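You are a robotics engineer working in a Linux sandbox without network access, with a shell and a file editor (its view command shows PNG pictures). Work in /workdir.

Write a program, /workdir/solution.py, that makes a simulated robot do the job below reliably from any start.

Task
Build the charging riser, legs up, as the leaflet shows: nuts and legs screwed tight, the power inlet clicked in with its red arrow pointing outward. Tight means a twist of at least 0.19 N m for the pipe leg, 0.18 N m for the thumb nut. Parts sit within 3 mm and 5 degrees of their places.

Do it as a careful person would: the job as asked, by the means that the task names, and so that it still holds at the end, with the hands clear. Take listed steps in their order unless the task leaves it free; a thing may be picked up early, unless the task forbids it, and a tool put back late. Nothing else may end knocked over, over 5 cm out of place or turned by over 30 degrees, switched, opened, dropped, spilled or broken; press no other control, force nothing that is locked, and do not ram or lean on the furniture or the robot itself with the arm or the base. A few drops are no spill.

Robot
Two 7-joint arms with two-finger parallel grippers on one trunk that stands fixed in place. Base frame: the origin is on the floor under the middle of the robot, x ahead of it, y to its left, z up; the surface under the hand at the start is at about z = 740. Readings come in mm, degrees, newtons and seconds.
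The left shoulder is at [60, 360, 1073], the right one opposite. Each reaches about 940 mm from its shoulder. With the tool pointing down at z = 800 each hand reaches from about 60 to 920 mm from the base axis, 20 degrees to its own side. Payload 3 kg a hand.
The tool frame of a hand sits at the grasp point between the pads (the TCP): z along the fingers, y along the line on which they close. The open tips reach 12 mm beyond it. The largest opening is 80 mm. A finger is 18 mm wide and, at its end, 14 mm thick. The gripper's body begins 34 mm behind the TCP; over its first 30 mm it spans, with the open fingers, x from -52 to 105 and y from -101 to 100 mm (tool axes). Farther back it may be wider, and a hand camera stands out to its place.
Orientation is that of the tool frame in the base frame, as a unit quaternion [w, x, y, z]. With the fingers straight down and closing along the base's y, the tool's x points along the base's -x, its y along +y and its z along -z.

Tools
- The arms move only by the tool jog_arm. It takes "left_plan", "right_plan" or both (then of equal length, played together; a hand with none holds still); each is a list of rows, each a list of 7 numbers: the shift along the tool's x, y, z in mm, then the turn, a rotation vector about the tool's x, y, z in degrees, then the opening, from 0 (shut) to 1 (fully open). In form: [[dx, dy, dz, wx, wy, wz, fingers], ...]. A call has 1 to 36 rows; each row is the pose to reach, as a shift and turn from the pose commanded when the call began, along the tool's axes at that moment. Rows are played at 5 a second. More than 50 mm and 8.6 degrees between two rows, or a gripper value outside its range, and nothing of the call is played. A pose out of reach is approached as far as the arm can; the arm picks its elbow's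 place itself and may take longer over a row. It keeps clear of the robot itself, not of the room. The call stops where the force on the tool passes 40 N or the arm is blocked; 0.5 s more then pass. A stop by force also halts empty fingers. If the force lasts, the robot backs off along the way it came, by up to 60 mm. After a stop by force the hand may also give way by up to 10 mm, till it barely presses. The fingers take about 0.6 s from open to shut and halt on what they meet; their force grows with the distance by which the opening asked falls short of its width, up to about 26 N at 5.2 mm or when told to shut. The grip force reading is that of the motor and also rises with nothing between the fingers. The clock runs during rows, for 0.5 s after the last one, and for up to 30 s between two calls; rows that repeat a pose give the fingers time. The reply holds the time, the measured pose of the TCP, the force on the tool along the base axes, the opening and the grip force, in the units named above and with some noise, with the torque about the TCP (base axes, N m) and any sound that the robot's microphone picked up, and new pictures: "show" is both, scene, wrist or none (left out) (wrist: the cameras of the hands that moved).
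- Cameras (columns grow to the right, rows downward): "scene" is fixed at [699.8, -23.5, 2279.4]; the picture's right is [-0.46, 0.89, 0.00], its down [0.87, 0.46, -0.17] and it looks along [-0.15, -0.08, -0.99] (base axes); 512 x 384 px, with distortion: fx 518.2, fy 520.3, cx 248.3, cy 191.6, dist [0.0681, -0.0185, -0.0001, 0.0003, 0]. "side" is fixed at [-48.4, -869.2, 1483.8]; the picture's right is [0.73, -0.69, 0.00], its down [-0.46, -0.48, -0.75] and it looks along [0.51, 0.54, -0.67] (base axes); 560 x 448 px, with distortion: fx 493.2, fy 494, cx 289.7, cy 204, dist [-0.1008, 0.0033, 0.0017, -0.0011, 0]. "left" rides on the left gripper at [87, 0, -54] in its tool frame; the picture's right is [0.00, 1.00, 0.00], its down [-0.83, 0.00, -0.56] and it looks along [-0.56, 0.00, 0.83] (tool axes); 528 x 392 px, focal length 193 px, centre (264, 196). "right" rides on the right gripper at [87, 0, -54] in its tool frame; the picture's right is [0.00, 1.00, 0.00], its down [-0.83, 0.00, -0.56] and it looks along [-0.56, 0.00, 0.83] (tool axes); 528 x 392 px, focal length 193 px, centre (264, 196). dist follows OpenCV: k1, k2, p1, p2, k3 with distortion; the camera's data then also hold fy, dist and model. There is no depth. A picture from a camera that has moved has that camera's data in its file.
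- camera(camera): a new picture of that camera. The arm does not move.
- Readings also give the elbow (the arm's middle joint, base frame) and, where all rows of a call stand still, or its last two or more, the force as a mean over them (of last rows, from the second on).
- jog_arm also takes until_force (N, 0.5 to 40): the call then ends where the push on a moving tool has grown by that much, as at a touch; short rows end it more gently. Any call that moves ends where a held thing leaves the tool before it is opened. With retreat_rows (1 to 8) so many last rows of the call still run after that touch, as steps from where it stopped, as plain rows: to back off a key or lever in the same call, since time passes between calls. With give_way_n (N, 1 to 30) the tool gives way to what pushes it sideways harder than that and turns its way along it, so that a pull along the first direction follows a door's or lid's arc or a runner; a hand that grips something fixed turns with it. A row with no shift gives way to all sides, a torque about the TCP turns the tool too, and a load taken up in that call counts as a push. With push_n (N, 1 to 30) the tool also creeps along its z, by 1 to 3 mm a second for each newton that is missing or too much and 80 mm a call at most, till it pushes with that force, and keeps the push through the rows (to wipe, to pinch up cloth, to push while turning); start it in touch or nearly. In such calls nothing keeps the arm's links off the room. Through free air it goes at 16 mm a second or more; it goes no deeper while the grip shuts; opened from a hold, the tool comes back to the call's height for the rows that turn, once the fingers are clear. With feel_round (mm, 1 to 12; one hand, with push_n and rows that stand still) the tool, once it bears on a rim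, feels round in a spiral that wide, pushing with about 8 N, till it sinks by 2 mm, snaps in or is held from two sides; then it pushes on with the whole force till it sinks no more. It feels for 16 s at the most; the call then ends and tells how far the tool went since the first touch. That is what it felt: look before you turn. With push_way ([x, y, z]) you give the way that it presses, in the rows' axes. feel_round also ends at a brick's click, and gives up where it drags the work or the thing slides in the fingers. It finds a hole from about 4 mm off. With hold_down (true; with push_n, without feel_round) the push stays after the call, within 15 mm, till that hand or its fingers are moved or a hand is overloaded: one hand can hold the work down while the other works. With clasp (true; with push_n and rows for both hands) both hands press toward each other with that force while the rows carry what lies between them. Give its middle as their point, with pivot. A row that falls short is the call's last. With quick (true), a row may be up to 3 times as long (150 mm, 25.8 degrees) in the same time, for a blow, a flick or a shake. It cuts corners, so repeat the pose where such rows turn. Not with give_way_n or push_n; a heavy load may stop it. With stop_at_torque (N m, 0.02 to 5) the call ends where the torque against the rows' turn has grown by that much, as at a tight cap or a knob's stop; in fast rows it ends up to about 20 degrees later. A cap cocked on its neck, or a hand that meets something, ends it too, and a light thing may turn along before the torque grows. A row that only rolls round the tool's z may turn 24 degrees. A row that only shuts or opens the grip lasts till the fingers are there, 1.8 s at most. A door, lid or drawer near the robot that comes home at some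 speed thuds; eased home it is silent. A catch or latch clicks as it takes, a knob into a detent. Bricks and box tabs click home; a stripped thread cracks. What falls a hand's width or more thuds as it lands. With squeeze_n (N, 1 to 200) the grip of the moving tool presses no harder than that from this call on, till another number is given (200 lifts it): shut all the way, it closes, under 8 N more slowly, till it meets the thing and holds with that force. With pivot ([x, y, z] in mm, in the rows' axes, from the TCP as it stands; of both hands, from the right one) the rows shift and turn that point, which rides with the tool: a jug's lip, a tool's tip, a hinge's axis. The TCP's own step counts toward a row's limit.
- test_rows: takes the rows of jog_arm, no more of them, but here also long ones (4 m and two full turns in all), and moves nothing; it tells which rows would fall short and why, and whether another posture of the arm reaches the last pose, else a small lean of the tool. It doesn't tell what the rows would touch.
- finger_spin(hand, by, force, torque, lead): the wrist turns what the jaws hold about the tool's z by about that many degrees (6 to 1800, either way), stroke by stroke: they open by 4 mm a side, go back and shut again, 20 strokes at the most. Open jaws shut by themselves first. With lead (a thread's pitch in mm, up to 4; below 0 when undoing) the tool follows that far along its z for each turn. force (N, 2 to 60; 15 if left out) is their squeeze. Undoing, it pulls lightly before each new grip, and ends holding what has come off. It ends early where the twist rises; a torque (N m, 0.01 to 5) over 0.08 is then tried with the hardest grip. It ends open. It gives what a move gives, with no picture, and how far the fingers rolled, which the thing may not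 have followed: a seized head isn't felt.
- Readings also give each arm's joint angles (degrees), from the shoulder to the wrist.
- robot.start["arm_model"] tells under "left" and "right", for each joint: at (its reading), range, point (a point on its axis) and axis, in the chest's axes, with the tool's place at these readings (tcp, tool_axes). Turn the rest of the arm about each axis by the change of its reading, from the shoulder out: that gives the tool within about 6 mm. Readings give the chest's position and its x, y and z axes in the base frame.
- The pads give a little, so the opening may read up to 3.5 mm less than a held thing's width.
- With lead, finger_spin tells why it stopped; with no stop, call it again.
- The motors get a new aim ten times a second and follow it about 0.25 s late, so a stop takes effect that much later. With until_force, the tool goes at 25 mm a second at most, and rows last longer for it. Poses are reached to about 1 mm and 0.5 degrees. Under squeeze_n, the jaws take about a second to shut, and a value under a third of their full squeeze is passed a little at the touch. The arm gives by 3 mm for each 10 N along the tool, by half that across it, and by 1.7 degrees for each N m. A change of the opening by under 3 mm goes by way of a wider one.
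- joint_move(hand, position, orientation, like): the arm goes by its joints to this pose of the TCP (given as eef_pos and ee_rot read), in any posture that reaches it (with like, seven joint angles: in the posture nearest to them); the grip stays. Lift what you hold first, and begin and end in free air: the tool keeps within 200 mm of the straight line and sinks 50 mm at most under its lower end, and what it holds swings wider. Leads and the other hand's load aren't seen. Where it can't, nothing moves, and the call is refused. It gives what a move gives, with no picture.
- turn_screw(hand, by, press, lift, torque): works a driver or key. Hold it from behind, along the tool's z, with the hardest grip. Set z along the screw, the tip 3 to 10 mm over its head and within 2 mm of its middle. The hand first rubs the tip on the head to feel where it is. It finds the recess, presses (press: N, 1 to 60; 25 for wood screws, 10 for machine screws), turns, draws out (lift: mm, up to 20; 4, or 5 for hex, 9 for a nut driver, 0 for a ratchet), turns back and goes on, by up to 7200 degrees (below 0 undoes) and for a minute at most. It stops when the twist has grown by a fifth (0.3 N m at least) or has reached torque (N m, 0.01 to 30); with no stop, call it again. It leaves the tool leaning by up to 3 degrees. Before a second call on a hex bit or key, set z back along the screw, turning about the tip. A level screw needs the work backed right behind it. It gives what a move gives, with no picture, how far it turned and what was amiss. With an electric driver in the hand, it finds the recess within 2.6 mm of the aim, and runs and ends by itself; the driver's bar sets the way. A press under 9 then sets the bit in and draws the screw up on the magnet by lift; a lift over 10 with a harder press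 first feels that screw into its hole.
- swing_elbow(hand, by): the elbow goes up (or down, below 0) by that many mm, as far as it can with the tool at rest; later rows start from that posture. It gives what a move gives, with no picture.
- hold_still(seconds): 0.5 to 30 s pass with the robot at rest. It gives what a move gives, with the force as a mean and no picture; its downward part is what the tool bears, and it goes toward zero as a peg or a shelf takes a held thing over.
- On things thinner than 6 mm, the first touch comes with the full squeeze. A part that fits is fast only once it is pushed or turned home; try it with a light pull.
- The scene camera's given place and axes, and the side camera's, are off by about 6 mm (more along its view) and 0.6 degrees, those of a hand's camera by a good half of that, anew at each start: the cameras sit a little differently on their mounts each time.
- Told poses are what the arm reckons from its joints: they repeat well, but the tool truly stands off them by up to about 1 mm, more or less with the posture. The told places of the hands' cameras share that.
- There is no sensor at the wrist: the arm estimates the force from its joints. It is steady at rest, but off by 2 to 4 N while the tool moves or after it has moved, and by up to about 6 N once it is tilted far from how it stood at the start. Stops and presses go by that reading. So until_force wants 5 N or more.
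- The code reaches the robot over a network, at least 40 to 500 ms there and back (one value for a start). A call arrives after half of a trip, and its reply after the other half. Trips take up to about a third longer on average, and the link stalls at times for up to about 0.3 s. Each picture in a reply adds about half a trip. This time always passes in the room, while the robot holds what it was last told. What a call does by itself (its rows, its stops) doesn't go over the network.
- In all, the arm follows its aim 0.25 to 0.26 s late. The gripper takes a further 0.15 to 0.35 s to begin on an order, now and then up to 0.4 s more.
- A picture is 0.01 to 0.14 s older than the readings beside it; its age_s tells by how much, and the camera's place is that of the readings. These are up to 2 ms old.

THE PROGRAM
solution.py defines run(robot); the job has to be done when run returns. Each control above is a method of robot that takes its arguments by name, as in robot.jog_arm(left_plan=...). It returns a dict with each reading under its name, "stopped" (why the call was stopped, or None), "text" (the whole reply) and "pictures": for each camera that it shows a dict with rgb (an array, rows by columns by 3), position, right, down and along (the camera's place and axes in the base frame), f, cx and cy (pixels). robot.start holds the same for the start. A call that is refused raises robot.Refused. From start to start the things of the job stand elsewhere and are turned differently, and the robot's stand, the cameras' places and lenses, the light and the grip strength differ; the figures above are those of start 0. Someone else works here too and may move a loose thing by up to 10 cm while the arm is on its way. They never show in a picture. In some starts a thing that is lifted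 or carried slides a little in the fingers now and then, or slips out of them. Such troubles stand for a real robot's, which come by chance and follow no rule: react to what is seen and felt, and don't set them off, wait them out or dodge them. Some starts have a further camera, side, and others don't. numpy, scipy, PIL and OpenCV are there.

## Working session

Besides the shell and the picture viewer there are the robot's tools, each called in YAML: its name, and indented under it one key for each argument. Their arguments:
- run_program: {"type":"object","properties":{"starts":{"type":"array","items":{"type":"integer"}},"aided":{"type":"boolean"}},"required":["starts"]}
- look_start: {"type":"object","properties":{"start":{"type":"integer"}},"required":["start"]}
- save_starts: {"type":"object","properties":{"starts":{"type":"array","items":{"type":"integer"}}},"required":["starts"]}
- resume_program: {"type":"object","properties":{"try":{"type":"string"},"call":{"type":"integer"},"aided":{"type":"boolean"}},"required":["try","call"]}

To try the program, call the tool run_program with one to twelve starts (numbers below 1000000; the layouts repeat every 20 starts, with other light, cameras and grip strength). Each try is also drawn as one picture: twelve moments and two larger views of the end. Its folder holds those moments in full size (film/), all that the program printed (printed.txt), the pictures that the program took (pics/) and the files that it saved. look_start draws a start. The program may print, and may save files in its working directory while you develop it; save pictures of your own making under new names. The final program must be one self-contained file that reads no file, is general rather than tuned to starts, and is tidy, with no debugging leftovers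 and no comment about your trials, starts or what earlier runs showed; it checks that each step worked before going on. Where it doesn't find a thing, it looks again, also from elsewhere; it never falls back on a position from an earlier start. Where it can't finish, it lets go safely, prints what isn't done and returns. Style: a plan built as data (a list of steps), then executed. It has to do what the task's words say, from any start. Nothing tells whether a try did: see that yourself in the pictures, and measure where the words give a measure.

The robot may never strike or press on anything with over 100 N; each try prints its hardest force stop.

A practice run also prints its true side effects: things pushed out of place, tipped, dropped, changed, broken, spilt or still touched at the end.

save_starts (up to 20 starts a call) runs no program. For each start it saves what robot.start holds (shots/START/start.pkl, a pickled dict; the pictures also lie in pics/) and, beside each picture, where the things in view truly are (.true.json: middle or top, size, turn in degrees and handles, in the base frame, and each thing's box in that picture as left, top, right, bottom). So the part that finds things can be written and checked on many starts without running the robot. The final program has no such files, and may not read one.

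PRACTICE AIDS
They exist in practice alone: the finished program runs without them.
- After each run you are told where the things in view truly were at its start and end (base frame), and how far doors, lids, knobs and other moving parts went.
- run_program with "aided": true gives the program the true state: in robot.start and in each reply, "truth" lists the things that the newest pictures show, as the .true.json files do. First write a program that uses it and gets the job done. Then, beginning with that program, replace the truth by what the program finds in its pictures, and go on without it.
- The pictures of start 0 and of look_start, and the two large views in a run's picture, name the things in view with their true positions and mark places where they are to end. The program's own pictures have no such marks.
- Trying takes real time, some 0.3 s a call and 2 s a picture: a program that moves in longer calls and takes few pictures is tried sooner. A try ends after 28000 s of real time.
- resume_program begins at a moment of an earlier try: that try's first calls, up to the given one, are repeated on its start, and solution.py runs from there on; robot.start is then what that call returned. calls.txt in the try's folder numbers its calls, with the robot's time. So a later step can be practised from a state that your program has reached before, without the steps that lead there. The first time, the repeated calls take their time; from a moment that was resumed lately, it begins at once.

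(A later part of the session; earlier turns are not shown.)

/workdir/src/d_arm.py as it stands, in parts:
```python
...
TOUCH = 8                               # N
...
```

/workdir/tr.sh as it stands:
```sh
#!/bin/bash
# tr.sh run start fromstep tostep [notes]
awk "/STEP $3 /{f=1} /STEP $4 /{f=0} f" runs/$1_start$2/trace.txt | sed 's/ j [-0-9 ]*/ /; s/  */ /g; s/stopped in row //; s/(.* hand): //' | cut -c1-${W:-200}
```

run_program:
  starts: [42,43,44,46,47,48,50,51,52,56,57,59]
  aided: true

```text
start 42: the program ran to its end; ended at 1335 s after 770 calls; force stops 0; side effects: none; picture: runs/028_start42/film.png
truly, at the start (base frame, mm): leg flange middle [388.0, 227.0, 750.0], turned -100.0 degrees; foot glide middle [406.0, 305.0, 754.0], turned -30.0 degrees; leg flange middle [362.0, 109.0, 750.0], turned -95.0 degrees; foot glide middle [609.0, 498.0, 754.0], turned -24.0 degrees; leg flange middle [346.0, -60.0, 750.0], turned -105.0 degrees; foot glide middle [816.0, 396.0, 754.0], turned 36.0 degrees; leg flange middle [394.0, -391.0, 750.0], turned 173.0 degrees; foot glide middle [566.0, 283.0, 754.0], turned -151.0 degrees; charging coil unit middle [515.0, -525.0, 747.0], turned 0.0 degrees; foam pad middle [699.0, -361.0, 744.0], turned 74.0 degrees; charging coil unit middle [343.0, -255.0, 747.0], turned 1.0 degrees; foam pad middle [573.0, -403.0, 744.0], turned -135.0 degrees; cover plate middle [510.0, -285.0, 754.0], turned -6.0 degrees; pipe leg middle [428.0, 428.0, 817.0], turned -96.0 degrees; pipe leg middle [506.0, 420.0, 817.0], turned -96.0 degrees; pipe leg middle [584.0, 412.0, 817.0], turned -96.0 degrees
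truly, at the end (base frame, mm): leg flange middle [589.0, 175.0, 781.0], turned -99.0 degrees; foot glide middle [456.0, -133.0, 890.0], turned -77.0 degrees; leg flange middle [456.0, -133.0, 781.0], turned -116.0 degrees; foot glide middle [485.0, 185.0, 890.0], turned -64.0 degrees; leg flange middle [559.0, -143.0, 781.0], turned -84.0 degrees; foot glide middle [588.0, 176.0, 890.0], turned 16.0 degrees; leg flange middle [485.0, 185.0, 781.0], turned -138.0 degrees; foot glide middle [560.0, -142.0, 890.0], turned 164.0 degrees; charging coil unit middle [520.0, -11.0, 754.0], turned 85.0 degrees; foam pad middle [520.0, -11.0, 766.0], turned 85.0 degrees; charging coil unit middle [526.0, 53.0, 754.0], turned -5.0 degrees; foam pad middle [525.0, 55.0, 766.0], turned -95.0 degrees; cover plate middle [523.0, 21.0, 773.0], turned 85.0 degrees; pipe leg middle [485.0, 185.0, 833.0], turned -136.0 degrees; pipe leg middle [456.0, -133.0, 833.0], turned -167.0 degrees; pipe leg middle [560.0, -143.0, 833.0], turned -152.0 degrees
1/2:44 6/15:65 9/13:26 13/16:67 15/18:35 []

start 43: the program ran to its end; ended at 2078 s after 1107 calls; force stops 0; side effects: none; picture: runs/028_start43/film.png
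truly, at the start (base frame, mm): leg flange middle [381.0, 84.0, 750.0], turned -89.0 degrees; foot glide middle [657.0, 376.0, 754.0], turned -132.0 degrees; leg flange middle [376.0, -11.0, 750.0], turned -96.0 degrees; foot glide middle [780.0, 232.0, 754.0], turned -124.0 degrees; leg flange middle [333.0, -136.0, 750.0], turned -120.0 degrees; foot glide middle [435.0, 201.0, 754.0], turned -138.0 degrees; leg flange middle [348.0, -253.0, 750.0], turned -1.0 degrees; foot glide middle [410.0, 407.0, 754.0], turned 106.0 degrees; charging coil unit middle [410.0, -533.0, 747.0], turned -86.0 degrees; foam pad middle [708.0, -385.0, 744.0], turned -177.0 degrees; charging coil unit middle [314.0, -408.0, 747.0], turned 80.0 degrees; foam pad middle [556.0, -495.0, 744.0], turned 89.0 degrees; cover plate middle [510.0, -385.0, 754.0], turned -6.0 degrees; pipe leg middle [428.0, 328.0, 817.0], turned -96.0 degrees; pipe leg middle [506.0, 320.0, 817.0], turned -96.0 degrees; pipe leg middle [584.0, 312.0, 817.0], turned -96.0 degrees
truly, at the end (base frame, mm): leg flange middle [455.0, -235.0, 781.0], turned -110.0 degrees; foot glide middle [592.0, 73.0, 890.0], turned -158.0 degrees; leg flange middle [559.0, -245.0, 781.0], turned -96.0 degrees; foot glide middle [489.0, 84.0, 890.0], turned 103.0 degrees; leg flange middle [593.0, 73.0, 781.0], turned -130.0 degrees; foot glide middle [559.0, -245.0, 890.0], turned -157.0 degrees; leg flange middle [490.0, 83.0, 781.0], turned 26.0 degrees; foot glide middle [456.0, -234.0, 890.0], turned 45.0 degrees; charging coil unit middle [521.0, -113.0, 754.0], turned -6.0 degrees; foam pad middle [528.0, -48.0, 766.0], turned 84.0 degrees; charging coil unit middle [528.0, -48.0, 754.0], turned 84.0 degrees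; foam pad middle [521.0, -113.0, 766.0], turned 84.0 degrees; cover plate middle [524.0, -81.0, 773.0], turned 84.0 degrees; pipe leg middle [489.0, 84.0, 833.0], turned -130.0 degrees; pipe leg middle [455.0, -234.0, 833.0], turned -145.0 degrees; pipe leg middle [559.0, -245.0, 833.0], turned -151.0 degrees
1/18:61 5/4:43 10/8:63 11/5:45 12/2:68 13/16:76 17/12:65 18/17:34 []

start 44: the program ran to its end; ended at 1668 s after 947 calls; force stops 1, the hardest at 40 N; side effects: riser glide2 on the floor; picture: runs/028_start44/film.png
truly, at the start (base frame, mm): leg flange middle [423.0, 135.0, 750.0], turned -96.0 degrees; foot glide middle [401.0, 208.0, 754.0], turned -77.0 degrees; leg flange middle [420.0, 40.0, 750.0], turned -88.0 degrees; foot glide middle [864.0, 289.0, 754.0], turned -57.0 degrees; leg flange middle [396.0, -81.0, 750.0], turned -163.0 degrees; foot glide middle [591.0, 262.0, 754.0], turned -16.0 degrees; leg flange middle [387.0, -228.0, 750.0], turned -39.0 degrees; foot glide middle [504.0, 430.0, 754.0], turned 110.0 degrees; charging coil unit middle [384.0, -355.0, 747.0], turned -149.0 degrees; foam pad middle [451.0, -443.0, 744.0], turned -14.0 degrees; charging coil unit middle [551.0, -444.0, 747.0], turned 87.0 degrees; foam pad middle [733.0, -391.0, 744.0], turned -131.0 degrees; cover plate middle [560.0, -335.0, 754.0], turned -6.0 degrees; pipe leg middle [478.0, 378.0, 817.0], turned -96.0 degrees; pipe leg middle [556.0, 370.0, 817.0], turned -96.0 degrees; pipe leg middle [634.0, 362.0, 817.0], turned -96.0 degrees
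truly, at the end (base frame, mm): leg flange middle [641.0, 124.0, 781.0], turned -96.0 degrees; foot glide middle [609.0, -194.0, 890.0], turned -81.0 degrees; leg flange middle [505.0, -184.0, 781.0], turned -89.0 degrees; foot glide middle [641.0, 124.0, 890.0], turned -161.0 degrees; leg flange middle [609.0, -195.0, 781.0], turned -170.0 degrees; foot glide middle [242.0, 14.0, 14.0], turned 150.0 degrees; leg flange middle [537.0, 134.0, 781.0], turned -16.0 degrees; foot glide middle [506.0, -184.0, 890.0], turned 46.0 degrees; charging coil unit middle [577.0, 3.0, 754.0], turned -95.0 degrees; foam pad middle [576.0, 4.0, 766.0], turned -6.0 degrees; charging coil unit middle [571.0, -62.0, 754.0], turned 174.0 degrees; foam pad middle [569.0, -63.0, 766.0], turned -95.0 degrees; cover plate middle [574.0, -31.0, 773.0], turned 84.0 degrees; pipe leg middle [641.0, 124.0, 833.0], turned -144.0 degrees; pipe leg middle [506.0, -184.0, 833.0], turned -136.0 degrees; pipe leg middle [609.0, -195.0, 833.0], turned -133.0 degrees
Survey: the pictures of the board do not agree; trying again.
2/15:34 11/17:29 13/11:61 14/9:75 15/None:STUCK a pipe leg could not be fitted 16/12:56 19/14:0 []

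start 46: the program ran to its end; ended at 1949 s after 954 calls; force stops 0; side effects: none; picture: runs/028_start46/film.png
truly, at the start (base frame, mm): leg flange middle [376.0, 154.0, 750.0], turned -108.0 degrees; foot glide middle [421.0, 248.0, 754.0], turned 177.0 degrees; leg flange middle [374.0, 50.0, 750.0], turned -94.0 degrees; foot glide middle [641.0, 236.0, 754.0], turned -30.0 degrees; leg flange middle [357.0, -66.0, 750.0], turned -101.0 degrees; foot glide middle [361.0, 277.0, 754.0], turned -9.0 degrees; leg flange middle [323.0, -188.0, 750.0], turned 110.0 degrees; foot glide middle [484.0, 250.0, 754.0], turned 105.0 degrees; charging coil unit middle [349.0, -286.0, 747.0], turned 153.0 degrees; foam pad middle [396.0, -531.0, 744.0], turned -152.0 degrees; charging coil unit middle [326.0, -393.0, 747.0], turned -87.0 degrees; foam pad middle [638.0, -485.0, 744.0], turned 78.0 degrees; cover plate middle [510.0, -335.0, 754.0], turned -6.0 degrees; pipe leg middle [428.0, 378.0, 817.0], turned -96.0 degrees; pipe leg middle [506.0, 370.0, 817.0], turned -96.0 degrees; pipe leg middle [584.0, 362.0, 817.0], turned -96.0 degrees
truly, at the end (base frame, mm): leg flange middle [588.0, 127.0, 781.0], turned -127.0 degrees; foot glide middle [454.0, -182.0, 890.0], turned 137.0 degrees; leg flange middle [455.0, -182.0, 781.0], turned -113.0 degrees; foot glide middle [558.0, -191.0, 890.0], turned -71.0 degrees; leg flange middle [558.0, -191.0, 781.0], turned -121.0 degrees; foot glide middle [485.0, 136.0, 890.0], turned -28.0 degrees; leg flange middle [485.0, 137.0, 781.0], turned 154.0 degrees; foot glide middle [588.0, 128.0, 890.0], turned 104.0 degrees; charging coil unit middle [518.0, -60.0, 754.0], turned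 175.0 degrees; foam pad middle [518.0, -59.0, 766.0], turned -95.0 degrees; charging coil unit middle [525.0, 6.0, 754.0], turned -5.0 degrees; foam pad middle [524.0, 7.0, 766.0], turned 85.0 degrees; cover plate middle [521.0, -27.0, 773.0], turned 85.0 degrees; pipe leg middle [485.0, 137.0, 833.0], turned -137.0 degrees; pipe leg middle [454.0, -182.0, 833.0], turned -152.0 degrees; pipe leg middle [588.0, 127.0, 833.0], turned -110.0 degrees
5/14:134 7/6:STUCK no thumb nut is to be seen 12/3:58 19/18:26 []

start 47: the program ran to its end; ended at 3040 s after 1421 calls; force stops 0; side effects: none; picture: runs/028_start47/film.png
truly, at the start (base frame, mm): leg flange middle [378.0, 161.0, 750.0], turned 0.0 degrees; foot glide middle [646.0, 121.0, 754.0], turned 157.0 degrees; leg flange middle [363.0, -28.0, 750.0], turned -102.0 degrees; foot glide middle [534.0, 364.0, 754.0], turned 139.0 degrees; leg flange middle [332.0, -161.0, 750.0], turned 25.0 degrees; foot glide middle [579.0, 203.0, 759.0], turned -98.0 degrees; leg flange middle [317.0, -296.0, 750.0], turned -164.0 degrees; foot glide middle [831.0, 207.0, 754.0], turned -157.0 degrees; charging coil unit middle [354.0, -412.0, 747.0], turned -117.0 degrees; foam pad middle [726.0, -486.0, 744.0], turned 18.0 degrees; charging coil unit middle [359.0, -646.0, 747.0], turned -110.0 degrees; foam pad middle [491.0, -601.0, 744.0], turned 152.0 degrees; cover plate middle [510.0, -435.0, 754.0], turned -6.0 degrees; pipe leg middle [429.0, 278.0, 817.0], turned -96.0 degrees; pipe leg middle [506.0, 270.0, 817.0], turned -96.0 degrees; pipe leg middle [584.0, 262.0, 817.0], turned -96.0 degrees
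truly, at the end (base frame, mm): leg flange middle [456.0, -286.0, 781.0], turned -43.0 degrees; foot glide middle [456.0, -286.0, 890.0], turned 112.0 degrees; leg flange middle [560.0, -298.0, 781.0], turned -102.0 degrees; foot glide middle [596.0, 20.0, 890.0], turned 10.0 degrees; leg flange middle [596.0, 20.0, 781.0], turned 15.0 degrees; foot glide middle [560.0, -298.0, 890.0], turned -149.0 degrees; leg flange middle [492.0, 32.0, 781.0], turned -145.0 degrees; foot glide middle [842.0, 242.0, 755.0], turned 166.0 degrees; charging coil unit middle [529.0, -99.0, 754.0], turned -97.0 degrees; foam pad middle [529.0, -99.0, 766.0], turned 84.0 degrees; charging coil unit middle [522.0, -165.0, 754.0], turned -97.0 degrees; foam pad middle [522.0, -164.0, 766.0], turned -97.0 degrees; cover plate middle [526.0, -133.0, 773.0], turned 84.0 degrees; pipe leg middle [559.0, -298.0, 833.0], turned -150.0 degrees; pipe leg middle [596.0, 20.0, 833.0], turned 124.0 degrees; pipe leg middle [181.0, -107.0, 59.0], turned 168.0 degrees
0/12:42 3/14:54 5/18:44 7/10:86 8/8:59 9/3:43 10/8:64 12/2:65 13/11:99 14/10:322 15/None:STUCK no pipe leg is to be seen 16/10:97 17/5:97 18/6:76 []

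start 48: the program ran to its end; ended at 2579 s after 1301 calls; force stops 0; side effects: none; picture: runs/028_start48/film.png
truly, at the start (base frame, mm): leg flange middle [432.0, 223.0, 750.0], turned -91.0 degrees; foot glide middle [560.0, 289.0, 754.0], turned -164.0 degrees; leg flange middle [417.0, 74.0, 750.0], turned -86.0 degrees; foot glide middle [395.0, 303.0, 754.0], turned 31.0 degrees; leg flange middle [414.0, -20.0, 750.0], turned -96.0 degrees; foot glide middle [479.0, 295.0, 754.0], turned -116.0 degrees; leg flange middle [399.0, -147.0, 750.0], turned -94.0 degrees; foot glide middle [589.0, 556.0, 754.0], turned -50.0 degrees; charging coil unit middle [557.0, -378.0, 747.0], turned -157.0 degrees; foam pad middle [410.0, -464.0, 744.0], turned 92.0 degrees; charging coil unit middle [374.0, -250.0, 747.0], turned 44.0 degrees; foam pad middle [463.0, -376.0, 744.0], turned -114.0 degrees; cover plate middle [560.0, -285.0, 754.0], turned -6.0 degrees; pipe leg middle [478.0, 428.0, 817.0], turned -96.0 degrees; pipe leg middle [556.0, 420.0, 817.0], turned -96.0 degrees; pipe leg middle [634.0, 412.0, 817.0], turned -96.0 degrees
truly, at the end (base frame, mm): leg flange middle [643.0, 174.0, 781.0], turned -91.0 degrees; foot glide middle [608.0, -144.0, 890.0], turned 156.0 degrees; leg flange middle [539.0, 185.0, 781.0], turned -69.0 degrees; foot glide middle [643.0, 174.0, 890.0], turned 140.0 degrees; leg flange middle [505.0, -132.0, 781.0], turned -96.0 degrees; foot glide middle [539.0, 185.0, 890.0], turned -176.0 degrees; leg flange middle [609.0, -144.0, 781.0], turned -75.0 degrees; foot glide middle [505.0, -133.0, 890.0], turned -111.0 degrees; charging coil unit middle [570.0, -12.0, 754.0], turned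 -95.0 degrees; foam pad middle [577.0, 53.0, 766.0], turned 173.0 degrees; charging coil unit middle [578.0, 53.0, 754.0], turned 84.0 degrees; foam pad middle [571.0, -12.0, 766.0], turned -96.0 degrees; cover plate middle [573.0, 20.0, 773.0], turned 84.0 degrees; pipe leg middle [643.0, 174.0, 833.0], turned -141.0 degrees; pipe leg middle [505.0, -133.0, 833.0], turned -153.0 degrees; pipe leg middle [539.0, 185.0, 833.0], turned 98.0 degrees
0/14:31 4/9:49 5/22:52 6/6:79 7/17:84 9/7:52 12/15:95 15/12:153 16/14:49 17/6:78 18/10:130 19/14:216 []

start 50: the program ran to its end; ended at 2119 s after 1129 calls; force stops 0; side effects: riser glide3 on the floor; picture: runs/028_start50/film.png
truly, at the start (base frame, mm): leg flange middle [488.0, 232.0, 750.0], turned -102.0 degrees; foot glide middle [774.0, 527.0, 754.0], turned 98.0 degrees; leg flange middle [471.0, 113.0, 750.0], turned -95.0 degrees; foot glide middle [647.0, 301.0, 754.0], turned -132.0 degrees; leg flange middle [462.0, -13.0, 750.0], turned -99.0 degrees; foot glide middle [882.0, 264.0, 754.0], turned 172.0 degrees; leg flange middle [453.0, -129.0, 750.0], turned -96.0 degrees; foot glide middle [497.0, 529.0, 754.0], turned 113.0 degrees; charging coil unit middle [622.0, -412.0, 747.0], turned -108.0 degrees; foam pad middle [446.0, -224.0, 744.0], turned -99.0 degrees; charging coil unit middle [531.0, -422.0, 747.0], turned 3.0 degrees; foam pad middle [442.0, -359.0, 744.0], turned -141.0 degrees; cover plate middle [610.0, -285.0, 754.0], turned -6.0 degrees; pipe leg middle [528.0, 428.0, 817.0], turned -96.0 degrees; pipe leg middle [606.0, 420.0, 817.0], turned -96.0 degrees; pipe leg middle [684.0, 412.0, 817.0], turned -96.0 degrees
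truly, at the end (base frame, mm): leg flange middle [693.0, 173.0, 781.0], turned -102.0 degrees; foot glide middle [659.0, -144.0, 890.0], turned 43.0 degrees; leg flange middle [589.0, 184.0, 781.0], turned -75.0 degrees; foot glide middle [556.0, -134.0, 890.0], turned -172.0 degrees; leg flange middle [556.0, -134.0, 781.0], turned -99.0 degrees; foot glide middle [693.0, 173.0, 890.0], turned 5.0 degrees; leg flange middle [659.0, -145.0, 781.0], turned -76.0 degrees; foot glide middle [64.0, 1291.0, 14.0], turned 162.0 degrees; charging coil unit middle [628.0, 53.0, 754.0], turned -96.0 degrees; foam pad middle [621.0, -12.0, 766.0], turned -96.0 degrees; charging coil unit middle [621.0, -13.0, 754.0], turned 84.0 degrees; foam pad middle [628.0, 53.0, 766.0], turned -96.0 degrees; cover plate middle [625.0, 20.0, 773.0], turned 84.0 degrees; pipe leg middle [693.0, 173.0, 833.0], turned -128.0 degrees; pipe leg middle [556.0, -134.0, 833.0], turned -152.0 degrees; pipe leg middle [659.0, -145.0, 833.0], turned -149.0 degrees
3/9:41 5/18:66 6/11:104 7/12:136 9/9:24 13/4:58 14/10:96 15/5:84 16/11:49 17/9:47 18/5:112 19/17:STUCK no foot glide is to be seen []

start 51: the program ran to its end; ended at 2231 s after 1176 calls; force stops 0; side effects: none; picture: runs/028_start51/film.png
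truly, at the start (base frame, mm): leg flange middle [398.0, 105.0, 750.0], turned -112.0 degrees; foot glide middle [783.0, 151.0, 754.0], turned 58.0 degrees; leg flange middle [367.0, -67.0, 750.0], turned -95.0 degrees; foot glide middle [656.0, 131.0, 754.0], turned 170.0 degrees; leg flange middle [357.0, -175.0, 750.0], turned -95.0 degrees; foot glide middle [659.0, 359.0, 754.0], turned -96.0 degrees; leg flange middle [344.0, -281.0, 750.0], turned -110.0 degrees; foot glide middle [780.0, 247.0, 754.0], turned -7.0 degrees; charging coil unit middle [326.0, -412.0, 747.0], turned 16.0 degrees; foam pad middle [665.0, -528.0, 744.0], turned 170.0 degrees; charging coil unit middle [372.0, -535.0, 747.0], turned -99.0 degrees; foam pad middle [596.0, -668.0, 744.0], turned 37.0 degrees; cover plate middle [510.0, -435.0, 754.0], turned -6.0 degrees; pipe leg middle [429.0, 278.0, 817.0], turned -96.0 degrees; pipe leg middle [506.0, 270.0, 817.0], turned -96.0 degrees; pipe leg middle [584.0, 262.0, 817.0], turned -96.0 degrees
truly, at the end (base frame, mm): leg flange middle [593.0, 26.0, 781.0], turned -127.0 degrees; foot glide middle [593.0, 26.0, 890.0], turned 38.0 degrees; leg flange middle [458.0, -282.0, 781.0], turned -126.0 degrees; foot glide middle [561.0, -293.0, 890.0], turned 140.0 degrees; leg flange middle [560.0, -293.0, 781.0], turned 179.0 degrees; foot glide middle [457.0, -282.0, 890.0], turned -155.0 degrees; leg flange middle [489.0, 36.0, 781.0], turned -84.0 degrees; foot glide middle [489.0, 36.0, 890.0], turned 142.0 degrees; charging coil unit middle [529.0, -95.0, 754.0], turned -6.0 degrees; foam pad middle [521.0, -160.0, 766.0], turned -96.0 degrees; charging coil unit middle [522.0, -161.0, 754.0], turned -6.0 degrees;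 foam pad middle [528.0, -94.0, 766.0], turned 84.0 degrees; cover plate middle [525.0, -127.0, 773.0], turned 84.0 degrees; pipe leg middle [457.0, -282.0, 833.0], turned -154.0 degrees; pipe leg middle [561.0, -293.0, 833.0], turned -147.0 degrees; pipe leg middle [489.0, 36.0, 833.0], turned -176.0 degrees
0/13:56 2/4:44 7/7:184 8/8:59 9/8:51 10/8:52 11/13:50 12/17:44 15/7:147 18/2:70 []

start 52: the program ran to its end; ended at 2074 s after 1077 calls; force stops 0; side effects: none; picture: runs/028_start52/film.png
truly, at the start (base frame, mm): leg flange middle [406.0, 145.0, 750.0], turned 87.0 degrees; foot glide middle [431.0, 277.0, 754.0], turned -48.0 degrees; leg flange middle [426.0, 39.0, 750.0], turned -96.0 degrees; foot glide middle [595.0, 231.0, 754.0], turned 117.0 degrees; leg flange middle [414.0, -70.0, 750.0], turned -96.0 degrees; foot glide middle [493.0, 249.0, 754.0], turned 24.0 degrees; leg flange middle [388.0, -179.0, 750.0], turned 134.0 degrees; foot glide middle [626.0, 431.0, 754.0], turned -12.0 degrees; charging coil unit middle [387.0, -325.0, 747.0], turned -53.0 degrees; foam pad middle [622.0, -437.0, 744.0], turned -119.0 degrees; charging coil unit middle [483.0, -496.0, 747.0], turned 77.0 degrees; foam pad middle [758.0, -398.0, 744.0], turned 173.0 degrees; cover plate middle [560.0, -335.0, 754.0], turned -6.0 degrees; pipe leg middle [479.0, 378.0, 817.0], turned -96.0 degrees; pipe leg middle [556.0, 369.0, 817.0], turned -96.0 degrees; pipe leg middle [634.0, 361.0, 817.0], turned -96.0 degrees
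truly, at the end (base frame, mm): leg flange middle [644.0, 125.0, 781.0], turned 64.0 degrees; foot glide middle [644.0, 125.0, 890.0], turned -48.0 degrees; leg flange middle [541.0, 137.0, 781.0], turned -96.0 degrees; foot glide middle [606.0, -192.0, 890.0], turned 79.0 degrees; leg flange middle [502.0, -181.0, 781.0], turned -117.0 degrees; foot glide middle [540.0, 137.0, 890.0], turned -163.0 degrees; leg flange middle [606.0, -193.0, 781.0], turned 113.0 degrees; foot glide middle [503.0, -180.0, 890.0], turned -71.0 degrees; charging coil unit middle [577.0, 4.0, 754.0], turned -6.0 degrees; foam pad middle [568.0, -60.0, 766.0], turned -97.0 degrees; charging coil unit middle [569.0, -60.0, 754.0], turned 173.0 degrees; foam pad middle [578.0, 6.0, 766.0], turned -96.0 degrees; cover plate middle [573.0, -28.0, 773.0], turned 84.0 degrees; pipe leg middle [540.0, 137.0, 833.0], turned -140.0 degrees; pipe leg middle [503.0, -181.0, 833.0], turned -155.0 degrees; pipe leg middle [606.0, -193.0, 833.0], turned -138.0 degrees
1/15:34 2/9:44 6/8:78 7/4:STUCK a thumb nut could not be fitted 8/12:28 15/4:60 16/12:52 17/9:52 []

start 56: the program ran to its end; ended at 1895 s after 1010 calls; force stops 0; side effects: riser leg0 on the floor; picture: runs/028_start56/film.png
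truly, at the start (base frame, mm): leg flange middle [381.0, 158.0, 750.0], turned -97.0 degrees; foot glide middle [468.0, 249.0, 754.0], turned 30.0 degrees; leg flange middle [368.0, 35.0, 750.0], turned -93.0 degrees; foot glide middle [452.0, 439.0, 754.0], turned -34.0 degrees; leg flange middle [364.0, -70.0, 750.0], turned -96.0 degrees; foot glide middle [523.0, 238.0, 754.0], turned -77.0 degrees; leg flange middle [325.0, -174.0, 750.0], turned -35.0 degrees; foot glide middle [765.0, 284.0, 754.0], turned -44.0 degrees; charging coil unit middle [345.0, -351.0, 747.0], turned -87.0 degrees; foam pad middle [333.0, -455.0, 744.0], turned 152.0 degrees; charging coil unit middle [426.0, -491.0, 747.0], turned -133.0 degrees; foam pad middle [655.0, -342.0, 744.0], turned 93.0 degrees; cover plate middle [510.0, -335.0, 754.0], turned -6.0 degrees; pipe leg middle [428.0, 378.0, 817.0], turned -96.0 degrees; pipe leg middle [506.0, 370.0, 817.0], turned -96.0 degrees; pipe leg middle [584.0, 362.0, 817.0], turned -96.0 degrees
truly, at the end (base frame, mm): leg flange middle [592.0, 123.0, 781.0], turned -117.0 degrees; foot glide middle [593.0, 124.0, 890.0], turned 44.0 degrees; leg flange middle [454.0, -183.0, 781.0], turned -131.0 degrees; foot glide middle [456.0, 234.0, 755.0], turned -6.0 degrees; leg flange middle [558.0, -194.0, 781.0], turned -112.0 degrees; foot glide middle [454.0, -183.0, 890.0], turned -178.0 degrees; leg flange middle [488.0, 134.0, 781.0], turned 5.0 degrees; foot glide middle [558.0, -195.0, 890.0], turned -83.0 degrees; charging coil unit middle [520.0, -62.0, 754.0], turned 174.0 degrees; foam pad middle [526.0, 3.0, 766.0], turned 174.0 degrees; charging coil unit middle [527.0, 3.0, 754.0], turned 174.0 degrees; foam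 pad middle [520.0, -62.0, 766.0], turned 173.0 degrees; cover plate middle [524.0, -30.0, 773.0], turned 84.0 degrees; pipe leg middle [-147.0, 1006.0, 13.0], turned -158.0 degrees; pipe leg middle [454.0, -183.0, 833.0], turned -155.0 degrees; pipe leg middle [558.0, -195.0, 833.0], turned -158.0 degrees
0/9:59 3/17:63 4/12:51 5/17:44 6/8:75 7/5:80 8/9:39 9/8:53 10/2:40 14/17:34 15/7:STUCK no pipe leg is to be seen 16/17:59 17/13:80 19/13:0 []

start 57: the program ran to its end; ended at 2313 s after 1108 calls; force stops 0; side effects: none; picture: runs/028_start57/film.png
truly, at the start (base frame, mm): leg flange middle [489.0, 239.0, 750.0], turned -100.0 degrees; foot glide middle [628.0, 584.0, 754.0], turned -110.0 degrees; leg flange middle [467.0, 118.0, 750.0], turned -96.0 degrees; foot glide middle [837.0, 197.0, 754.0], turned -68.0 degrees; leg flange middle [430.0, -42.0, 750.0], turned -102.0 degrees; foot glide middle [918.0, 292.0, 754.0], turned -95.0 degrees; leg flange middle [447.0, -154.0, 750.0], turned -112.0 degrees; foot glide middle [782.0, 490.0, 754.0], turned 75.0 degrees; charging coil unit middle [457.0, -315.0, 747.0], turned 92.0 degrees; foam pad middle [760.0, -465.0, 744.0], turned -170.0 degrees; charging coil unit middle [424.0, -471.0, 747.0], turned 26.0 degrees; foam pad middle [631.0, -366.0, 744.0], turned -149.0 degrees; cover plate middle [610.0, -285.0, 754.0], turned -6.0 degrees; pipe leg middle [528.0, 428.0, 817.0], turned -96.0 degrees; pipe leg middle [606.0, 420.0, 817.0], turned -96.0 degrees; pipe leg middle [684.0, 412.0, 817.0], turned -96.0 degrees
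truly, at the end (base frame, mm): leg flange middle [689.0, 177.0, 781.0], turned -100.0 degrees; foot glide middle [554.0, -132.0, 890.0], turned -170.0 degrees; leg flange middle [585.0, 186.0, 781.0], turned -75.0 degrees; foot glide middle [689.0, 176.0, 890.0], turned -55.0 degrees; leg flange middle [658.0, -142.0, 781.0], turned -102.0 degrees; foot glide middle [586.0, 186.0, 890.0], turned -110.0 degrees; leg flange middle [555.0, -132.0, 781.0], turned -111.0 degrees; foot glide middle [658.0, -142.0, 890.0], turned 14.0 degrees; charging coil unit middle [618.0, -10.0, 754.0], turned 174.0 degrees; foam pad middle [618.0, -10.0, 766.0], turned -96.0 degrees; charging coil unit middle [626.0, 55.0, 754.0], turned 85.0 degrees; foam pad middle [625.0, 56.0, 766.0], turned 175.0 degrees; cover plate middle [622.0, 23.0, 773.0], turned 85.0 degrees; pipe leg middle [689.0, 176.0, 833.0], turned -135.0 degrees; pipe leg middle [555.0, -132.0, 833.0], turned -158.0 degrees; pipe leg middle [586.0, 186.0, 833.0], turned -3.0 degrees
6/2:100 10/12:25 12/11:63 13/2:56 15/4:339 []

start 59: the program ran to its end; ended at 742 s after 312 calls; force stops 0; side effects: none; picture: runs/028_start59/film.png
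truly, at the start (base frame, mm): leg flange middle [486.0, 37.0, 750.0], turned -101.0 degrees; foot glide middle [856.0, 199.0, 754.0], turned -155.0 degrees; leg flange middle [468.0, -66.0, 750.0], turned -102.0 degrees; foot glide middle [538.0, 139.0, 754.0], turned 99.0 degrees; leg flange middle [447.0, -211.0, 750.0], turned -103.0 degrees; foot glide middle [624.0, 137.0, 754.0], turned 120.0 degrees; leg flange middle [428.0, -382.0, 750.0], turned 49.0 degrees; foot glide middle [853.0, 311.0, 754.0], turned -140.0 degrees; charging coil unit middle [803.0, -393.0, 747.0], turned -97.0 degrees; foam pad middle [404.0, -573.0, 744.0], turned 110.0 degrees; charging coil unit middle [532.0, -554.0, 747.0], turned -2.0 degrees; foam pad middle [651.0, -622.0, 744.0], turned 30.0 degrees; cover plate middle [610.0, -435.0, 754.0], turned -6.0 degrees; pipe leg middle [529.0, 278.0, 817.0], turned -96.0 degrees; pipe leg middle [606.0, 270.0, 817.0], turned -96.0 degrees; pipe leg middle [684.0, 262.0, 817.0], turned -96.0 degrees
truly, at the end (base frame, mm): leg flange middle [486.0, 37.0, 750.0], turned -101.0 degrees; foot glide middle [856.0, 199.0, 754.0], turned -155.0 degrees; leg flange middle [468.0, -66.0, 750.0], turned -102.0 degrees; foot glide middle [538.0, 139.0, 754.0], turned 99.0 degrees; leg flange middle [447.0, -211.0, 750.0], turned -103.0 degrees; foot glide middle [624.0, 137.0, 754.0], turned 120.0 degrees; leg flange middle [428.0, -382.0, 750.0], turned 49.0 degrees; foot glide middle [853.0, 311.0, 754.0], turned -140.0 degrees; charging coil unit middle [855.0, -389.0, 747.0], turned -99.0 degrees; foam pad middle [404.0, -573.0, 744.0], turned 110.0 degrees; charging coil unit middle [624.0, -165.0, 754.0], turned -6.0 degrees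; foam pad middle [651.0, -622.0, 744.0], turned 30.0 degrees; cover plate middle [610.0, -435.0, 754.0], turned -6.0 degrees; pipe leg middle [529.0, 278.0, 817.0], turned -96.0 degrees; pipe leg middle [606.0, 270.0, 817.0], turned -96.0 degrees; pipe leg middle [684.0, 262.0, 817.0], turned -96.0 degrees
0/9:93 1/None:STUCK a coil unit could not be fitted []
```

```bash
cd /workdir; tail -6 tmp/t44.txt; cat > sm.sh <<'E'
#!/bin/bash
# sm.sh run start from to : summary
W=${W:-170} ./tr.sh $1 $2 $3 $4 | grep "^##\| view \|force\|TOUCH\|reach\|blocked\|left the\|heard" | grep -v " swi " | grep -v "## identify\|## stroke\|## strays *$" | awk '/ view /{printf "%s ", $3; next} {print}'
E
chmod +x sm.sh; ./sm.sh 028 59 1 2 | head -60
```

```text
14 r*L12/12:50 l*L18/18:57 12.5s
15 r*L18/18:57 r*L18/18:60 9.6s
16 r*L18/18:57 r*L12/12b3:65 8.0s
17 l*L30/30b5:103 l*L6/6:41 l*L30/30:86 18.2s
18 l*:39 10.0s
19 l*:39 l*:39 l*L6/6:45 l*L12/12:49 19.7s
## STEP 1 coil unit (0, 33, -23)
## TROUBLE no coil unit is within reach
46 ## strays (0.41, array([ 633., -436., 759.]))
47 48 ## examine coil unit [ 856.73 -389.21 748.26]
49 50 51 52 ## examined coil unit [ 856.11 -388.75 747.72] tilt 0 score 0.81
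## TROUBLE no coil unit is within reach
53 ## examine coil unit [ 856.04 -388.83 748.26]
54 55 56 57 ## examined coil unit [ 856.08 -388.74 747.89] tilt 0 score 0.81
## TROUBLE no coil unit is within reach
58 ## examine coil unit [ 855.85 -389.23 748.26]
59 60 61 62 ## examined coil unit [ 856.24 -388.94 747.69] tilt 0 score 0.76
## TROUBLE no coil unit is within reach
63 ## examine coil unit [ 855.74 -389.04 748.26]
64 65 66 67 ## examined coil unit [ 856.23 -388.84 747.88] tilt 0 score 0.78
## TROUBLE no coil unit is within reach
68 ## examine coil unit [ 856.51 -388.84 748.26]
69 70 71 72 ## examined coil unit [ 856. -388.75 747.63] tilt 0 score 0.82
## TROUBLE no coil unit is within reach
73 ## examine coil unit [ 855.99 -388.99 748.26]
74 75 76 77 ## examined coil unit [ 856.37 -388.82 747.67] tilt 0 score 0.77
## TROUBLE no coil unit is within reach
78 ## examine coil unit [ 856.22 -389.17 748.26]
79 80 81 82 ## examined coil unit [ 856.04 -388.73 747.92] tilt 0 score 0.77
## TROUBLE no coil unit is within reach
83 ## examine coil unit [ 856.26 -388.88 748.26]
84 85 86 87 ## examined coil unit [ 856.21 -388.77 747.9 ] tilt 0 score 0.81
## TROUBLE no coil unit is within reach
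88 ## examine coil unit [ 856.02 -389. 748.26]
89 90 91 92 ## examined coil unit [ 856.01 -388.78 747.44] tilt 0 score 0.82
## TROUBLE no coil unit is within reach
93 ## examine coil unit [ 856.03 -388.97 748.26]
94 95 96 97 ## examined coil unit [ 856.1 -388.91 747.83] tilt 0 score 0.82
## TROUBLE no coil unit is within reach
98 ## examine coil unit [ 856.22 -389.21 748.26]
99 100 101 102 ## examined coil unit [ 856.23 -388.77 747.78] tilt 0 score 0.76
## TROUBLE no coil unit is within reach
```

```bash
cd /workdir && ./sm.sh 028 44 14 16 | grep -v "## look\|## height" | head -60; grep "calibrated" runs/028_start44/trace.txt
```

```text
## STEP 14 pipe leg (52, 160, 5.5)
## grasp pipe leg left [711.31 353.92 861.6 -0. -0. -50.84] hold [101.] 0 44.7 True 4.8
119 ## gripped [-0.67 -0.18 -0.3 -0.1 0.05 0. ] 0.79 seen 0.2
## DROP [640.7 122.9 911.8 -0. 0.12 -50.57]
## TROUBLE dropped on purpose
## examine pipe leg [641.23 122.36 838.34]
120 121 122 123 ## examined pipe leg [651.76 118.29 815.64] tilt 21 score 0.07
124 ## strays (0.23, array([758., 77., 759.]))
125 ## strays (0.65, array([761., 51., 759.]))
## examine pipe leg [760.55 50.82 758.6 ]
126 127 128 129 ## examined pipe leg [760.4 42.76 753.79] tilt 91 score 0.51
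130 131 ## grasp pipe leg left [478.63 378.55 861.6 -0. -0. -35.75] hold [101.] 0 44.7 True 5.1
134 ## gripped [ 0. -0.32 0.5 -0.18 -0.18 0. ] 0.73 seen -0.2
135 ## load [-0.15 0.37 0.14 -0. -0.12 0. ] 0.78 -0.16 0.69 
## board [ 0.17 -0.46 -0.18 0. 0. -0.17] 0.99
566 1026.7 l jog n=9 until=8 641.8 122.8 882.5 y-55.8 t0.2 F 0 0 -1 tw0.19 o26.7 9 TOUCH; 
## touch gap 4.8 rest 4.6 entry 19.5 [ 0. 0. -0.]
136 ## board [-0.15 1.48 0.26 0. 0. 0.41] 0.93
## seated? [-0.54 -0.37 0. ] 0.86 colour 1.00 match 0.77
## STEP 15 pipe leg (-52, 160, 5.5)
## clearing foot glide [401.71 209. 754.35] 5.867315498221952 277.66797536281166
139 ## gripped [ 0.48 0.04 -0.2 0.1 -0.06 0. ] 0.77 seen -0.5
140 ## load [ 2.6 0.05 -2.65 0. 2.46 -0. ] 0.91 -0.03 0.79 
## set down [396. 68. 740.6 0. -0. -20. ] tilt 0 lean 0
602 1095.4 l jog n=5 until=8 395.7 67.3 766.4 y-79.9 t0.2 F 1 1 1 tw0.05 o28.6 5 TOUCH; 
## clearing foot glide [590.47 263.31 754.35] 15.30855299681098 277.66797536281166
143 ## gripped [ 0.11 -0.08 -0.2 -0.17 -0.15 -0. ] 0.67 seen -0.5
144 ## load [ 2.67 0.07 -2.7 0. 2.82 -0. ] 0.93 -0.13 0.8 
## set down [396. -12. 740.6 -0. 0. -40. ] tilt 0 lean 0
619 1123.2 l jog n=5 until=8 396.5 -12.3 766.5 y-129.9 t0.4 F 2 -2 2 tw0.23 o28.6 5 TOUCH; 
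## clearing foot glide [864.48 289.85 754.35] 52.75967860268857 277.66797536281166
147 ## gripped [ 0.08 -0.01 -0.28 -0.01 0.06 0. ] 0.57 seen -0.7
148 ## load [ 2.91 0.03 -2.75 0. 1.66 0. ] 0.98 0.12 0.83 
## set down [636. 436. 740.6 0. 0. -40. ] tilt 0 lean 12
## clearing foot glide [504.1 430.39 754.35] 9.261423882135144 277.66797536281166
151 ## gripped [ 0.1 -0. -0.2 0. 0. -0. ] 0.61 seen -0.5
152 ## load [ 2.57 -0.01 -2.55 -0. 2.58 0. ] 0.96 -0.13 0.78 
## set down [428. 244. 740.6 -0. 0. -40. ] tilt 0 lean 0
654 1182.4 l jog n=5 until=8 428.3 243.6 766.6 y-129.8 t0.3 F 1 -2 2 tw0.00 o28.7 5 TOUCH; 
## clearing foot glide [396. 68. 754.35] 5.293220516243243 277.66797536281166
155 ## gripped [ 0.16 -0.06 -0. -0.12 -0.19 -0. ] 0.78 seen -1.0
156 ## load [ 2.63 0.1 -3.08 0. 2.96 -0. ] 0.91 0.21 0.7 
## set down [396. 68. 740.6 -0. -0. -0. ] tilt 0 lean 0
671 1207.9 l jog n=5 until=8 396.5 68.0 766.2 y-59.8 t0.1 F 4 -1 4 tw0.14 o28.7 5 TOUCH; 
## clearing foot glide [396.65 -11.4 754.35] 5.001275488277171 277.66797536281166
159 ## gripped [-0.17 -0. 0.3 -0.01 -0.16 0. ] 0.63 seen -0.3
160 ## load [ 2.55 0.01 -2.71 0. 2.72 -0. ] 0.98 -0.04 0.78 
## set down [396. -12. 740.6 -0. -0. -0. ] tilt 0 lean 0
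688 1232.8 l jog n=5 until=8 396.0 -12.4 767.0 y-90.2 t0.2 F 1 -2 3 tw0.08 o28.9 5 TOUCH; 
## clearing foot glide [636.45 435.49 754.35] 6.8547070524259714 277.66797536281166
163 ## gripped [-0.25 0.03 -0.8 0.06 0.1 -0. ] 0.73 seen -0.3
164 ## load [ 2.35 0.02 -2.66 -0. 2.58 0. ] 0.93 0.17 0.75 
## set down [636. 436. 740.6 -0. 0. -20. ] tilt 0 lean 0
705 1259.5 l jog n=5 until=8 635.9 435.7 765.8 y-80.1 t0.2 F 0 -2 2 tw0.22 o28.9 5 TOUCH; 
## clearing foot glide [428.09 243.03 754.35] 5.966243270684741 277.66797536281166
167 ## gripped [ 0.2 -0.09 -0. -0.19 0.12 0. ] 0.74 seen -1.1
168 ## load [ 2.28 0.16 -2.93 0. 2.93 0. ] 0.96 0.39 0.72 
## set down [428. 244. 740.6 -0. -0. 0. ] tilt 0 lean 0
722 1285.4 l jog n=5 until=8 428.8 244.3 766.6 y-60.0 t0.2 F 2 -2 4 tw0.00 o28.7 5 TOUCH; 
## clearing foot glide [396.71 68.04 754.35] 5.290156158576934 277.66797536281166
## calibrated [574.83 -31.28 768.04   0.     0.    -5.35] 0.530338389731622 [ 86.9   -3.09 -56.93 -26.95 -26.41  86.55]
## calibrated [576.89 -31.64 769.75   0.     0.    -5.92] 0.9782991202346041 [ 87.86  -1.91 -58.14 -27.08 -27.07  87.1 ]
## calibrated [576.15 -31.09 771.46   0.     0.    -5.96] 0.9806128830519074 [ 78.75   0.7  -46.89 -27.17 -26.51  87.38]
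```

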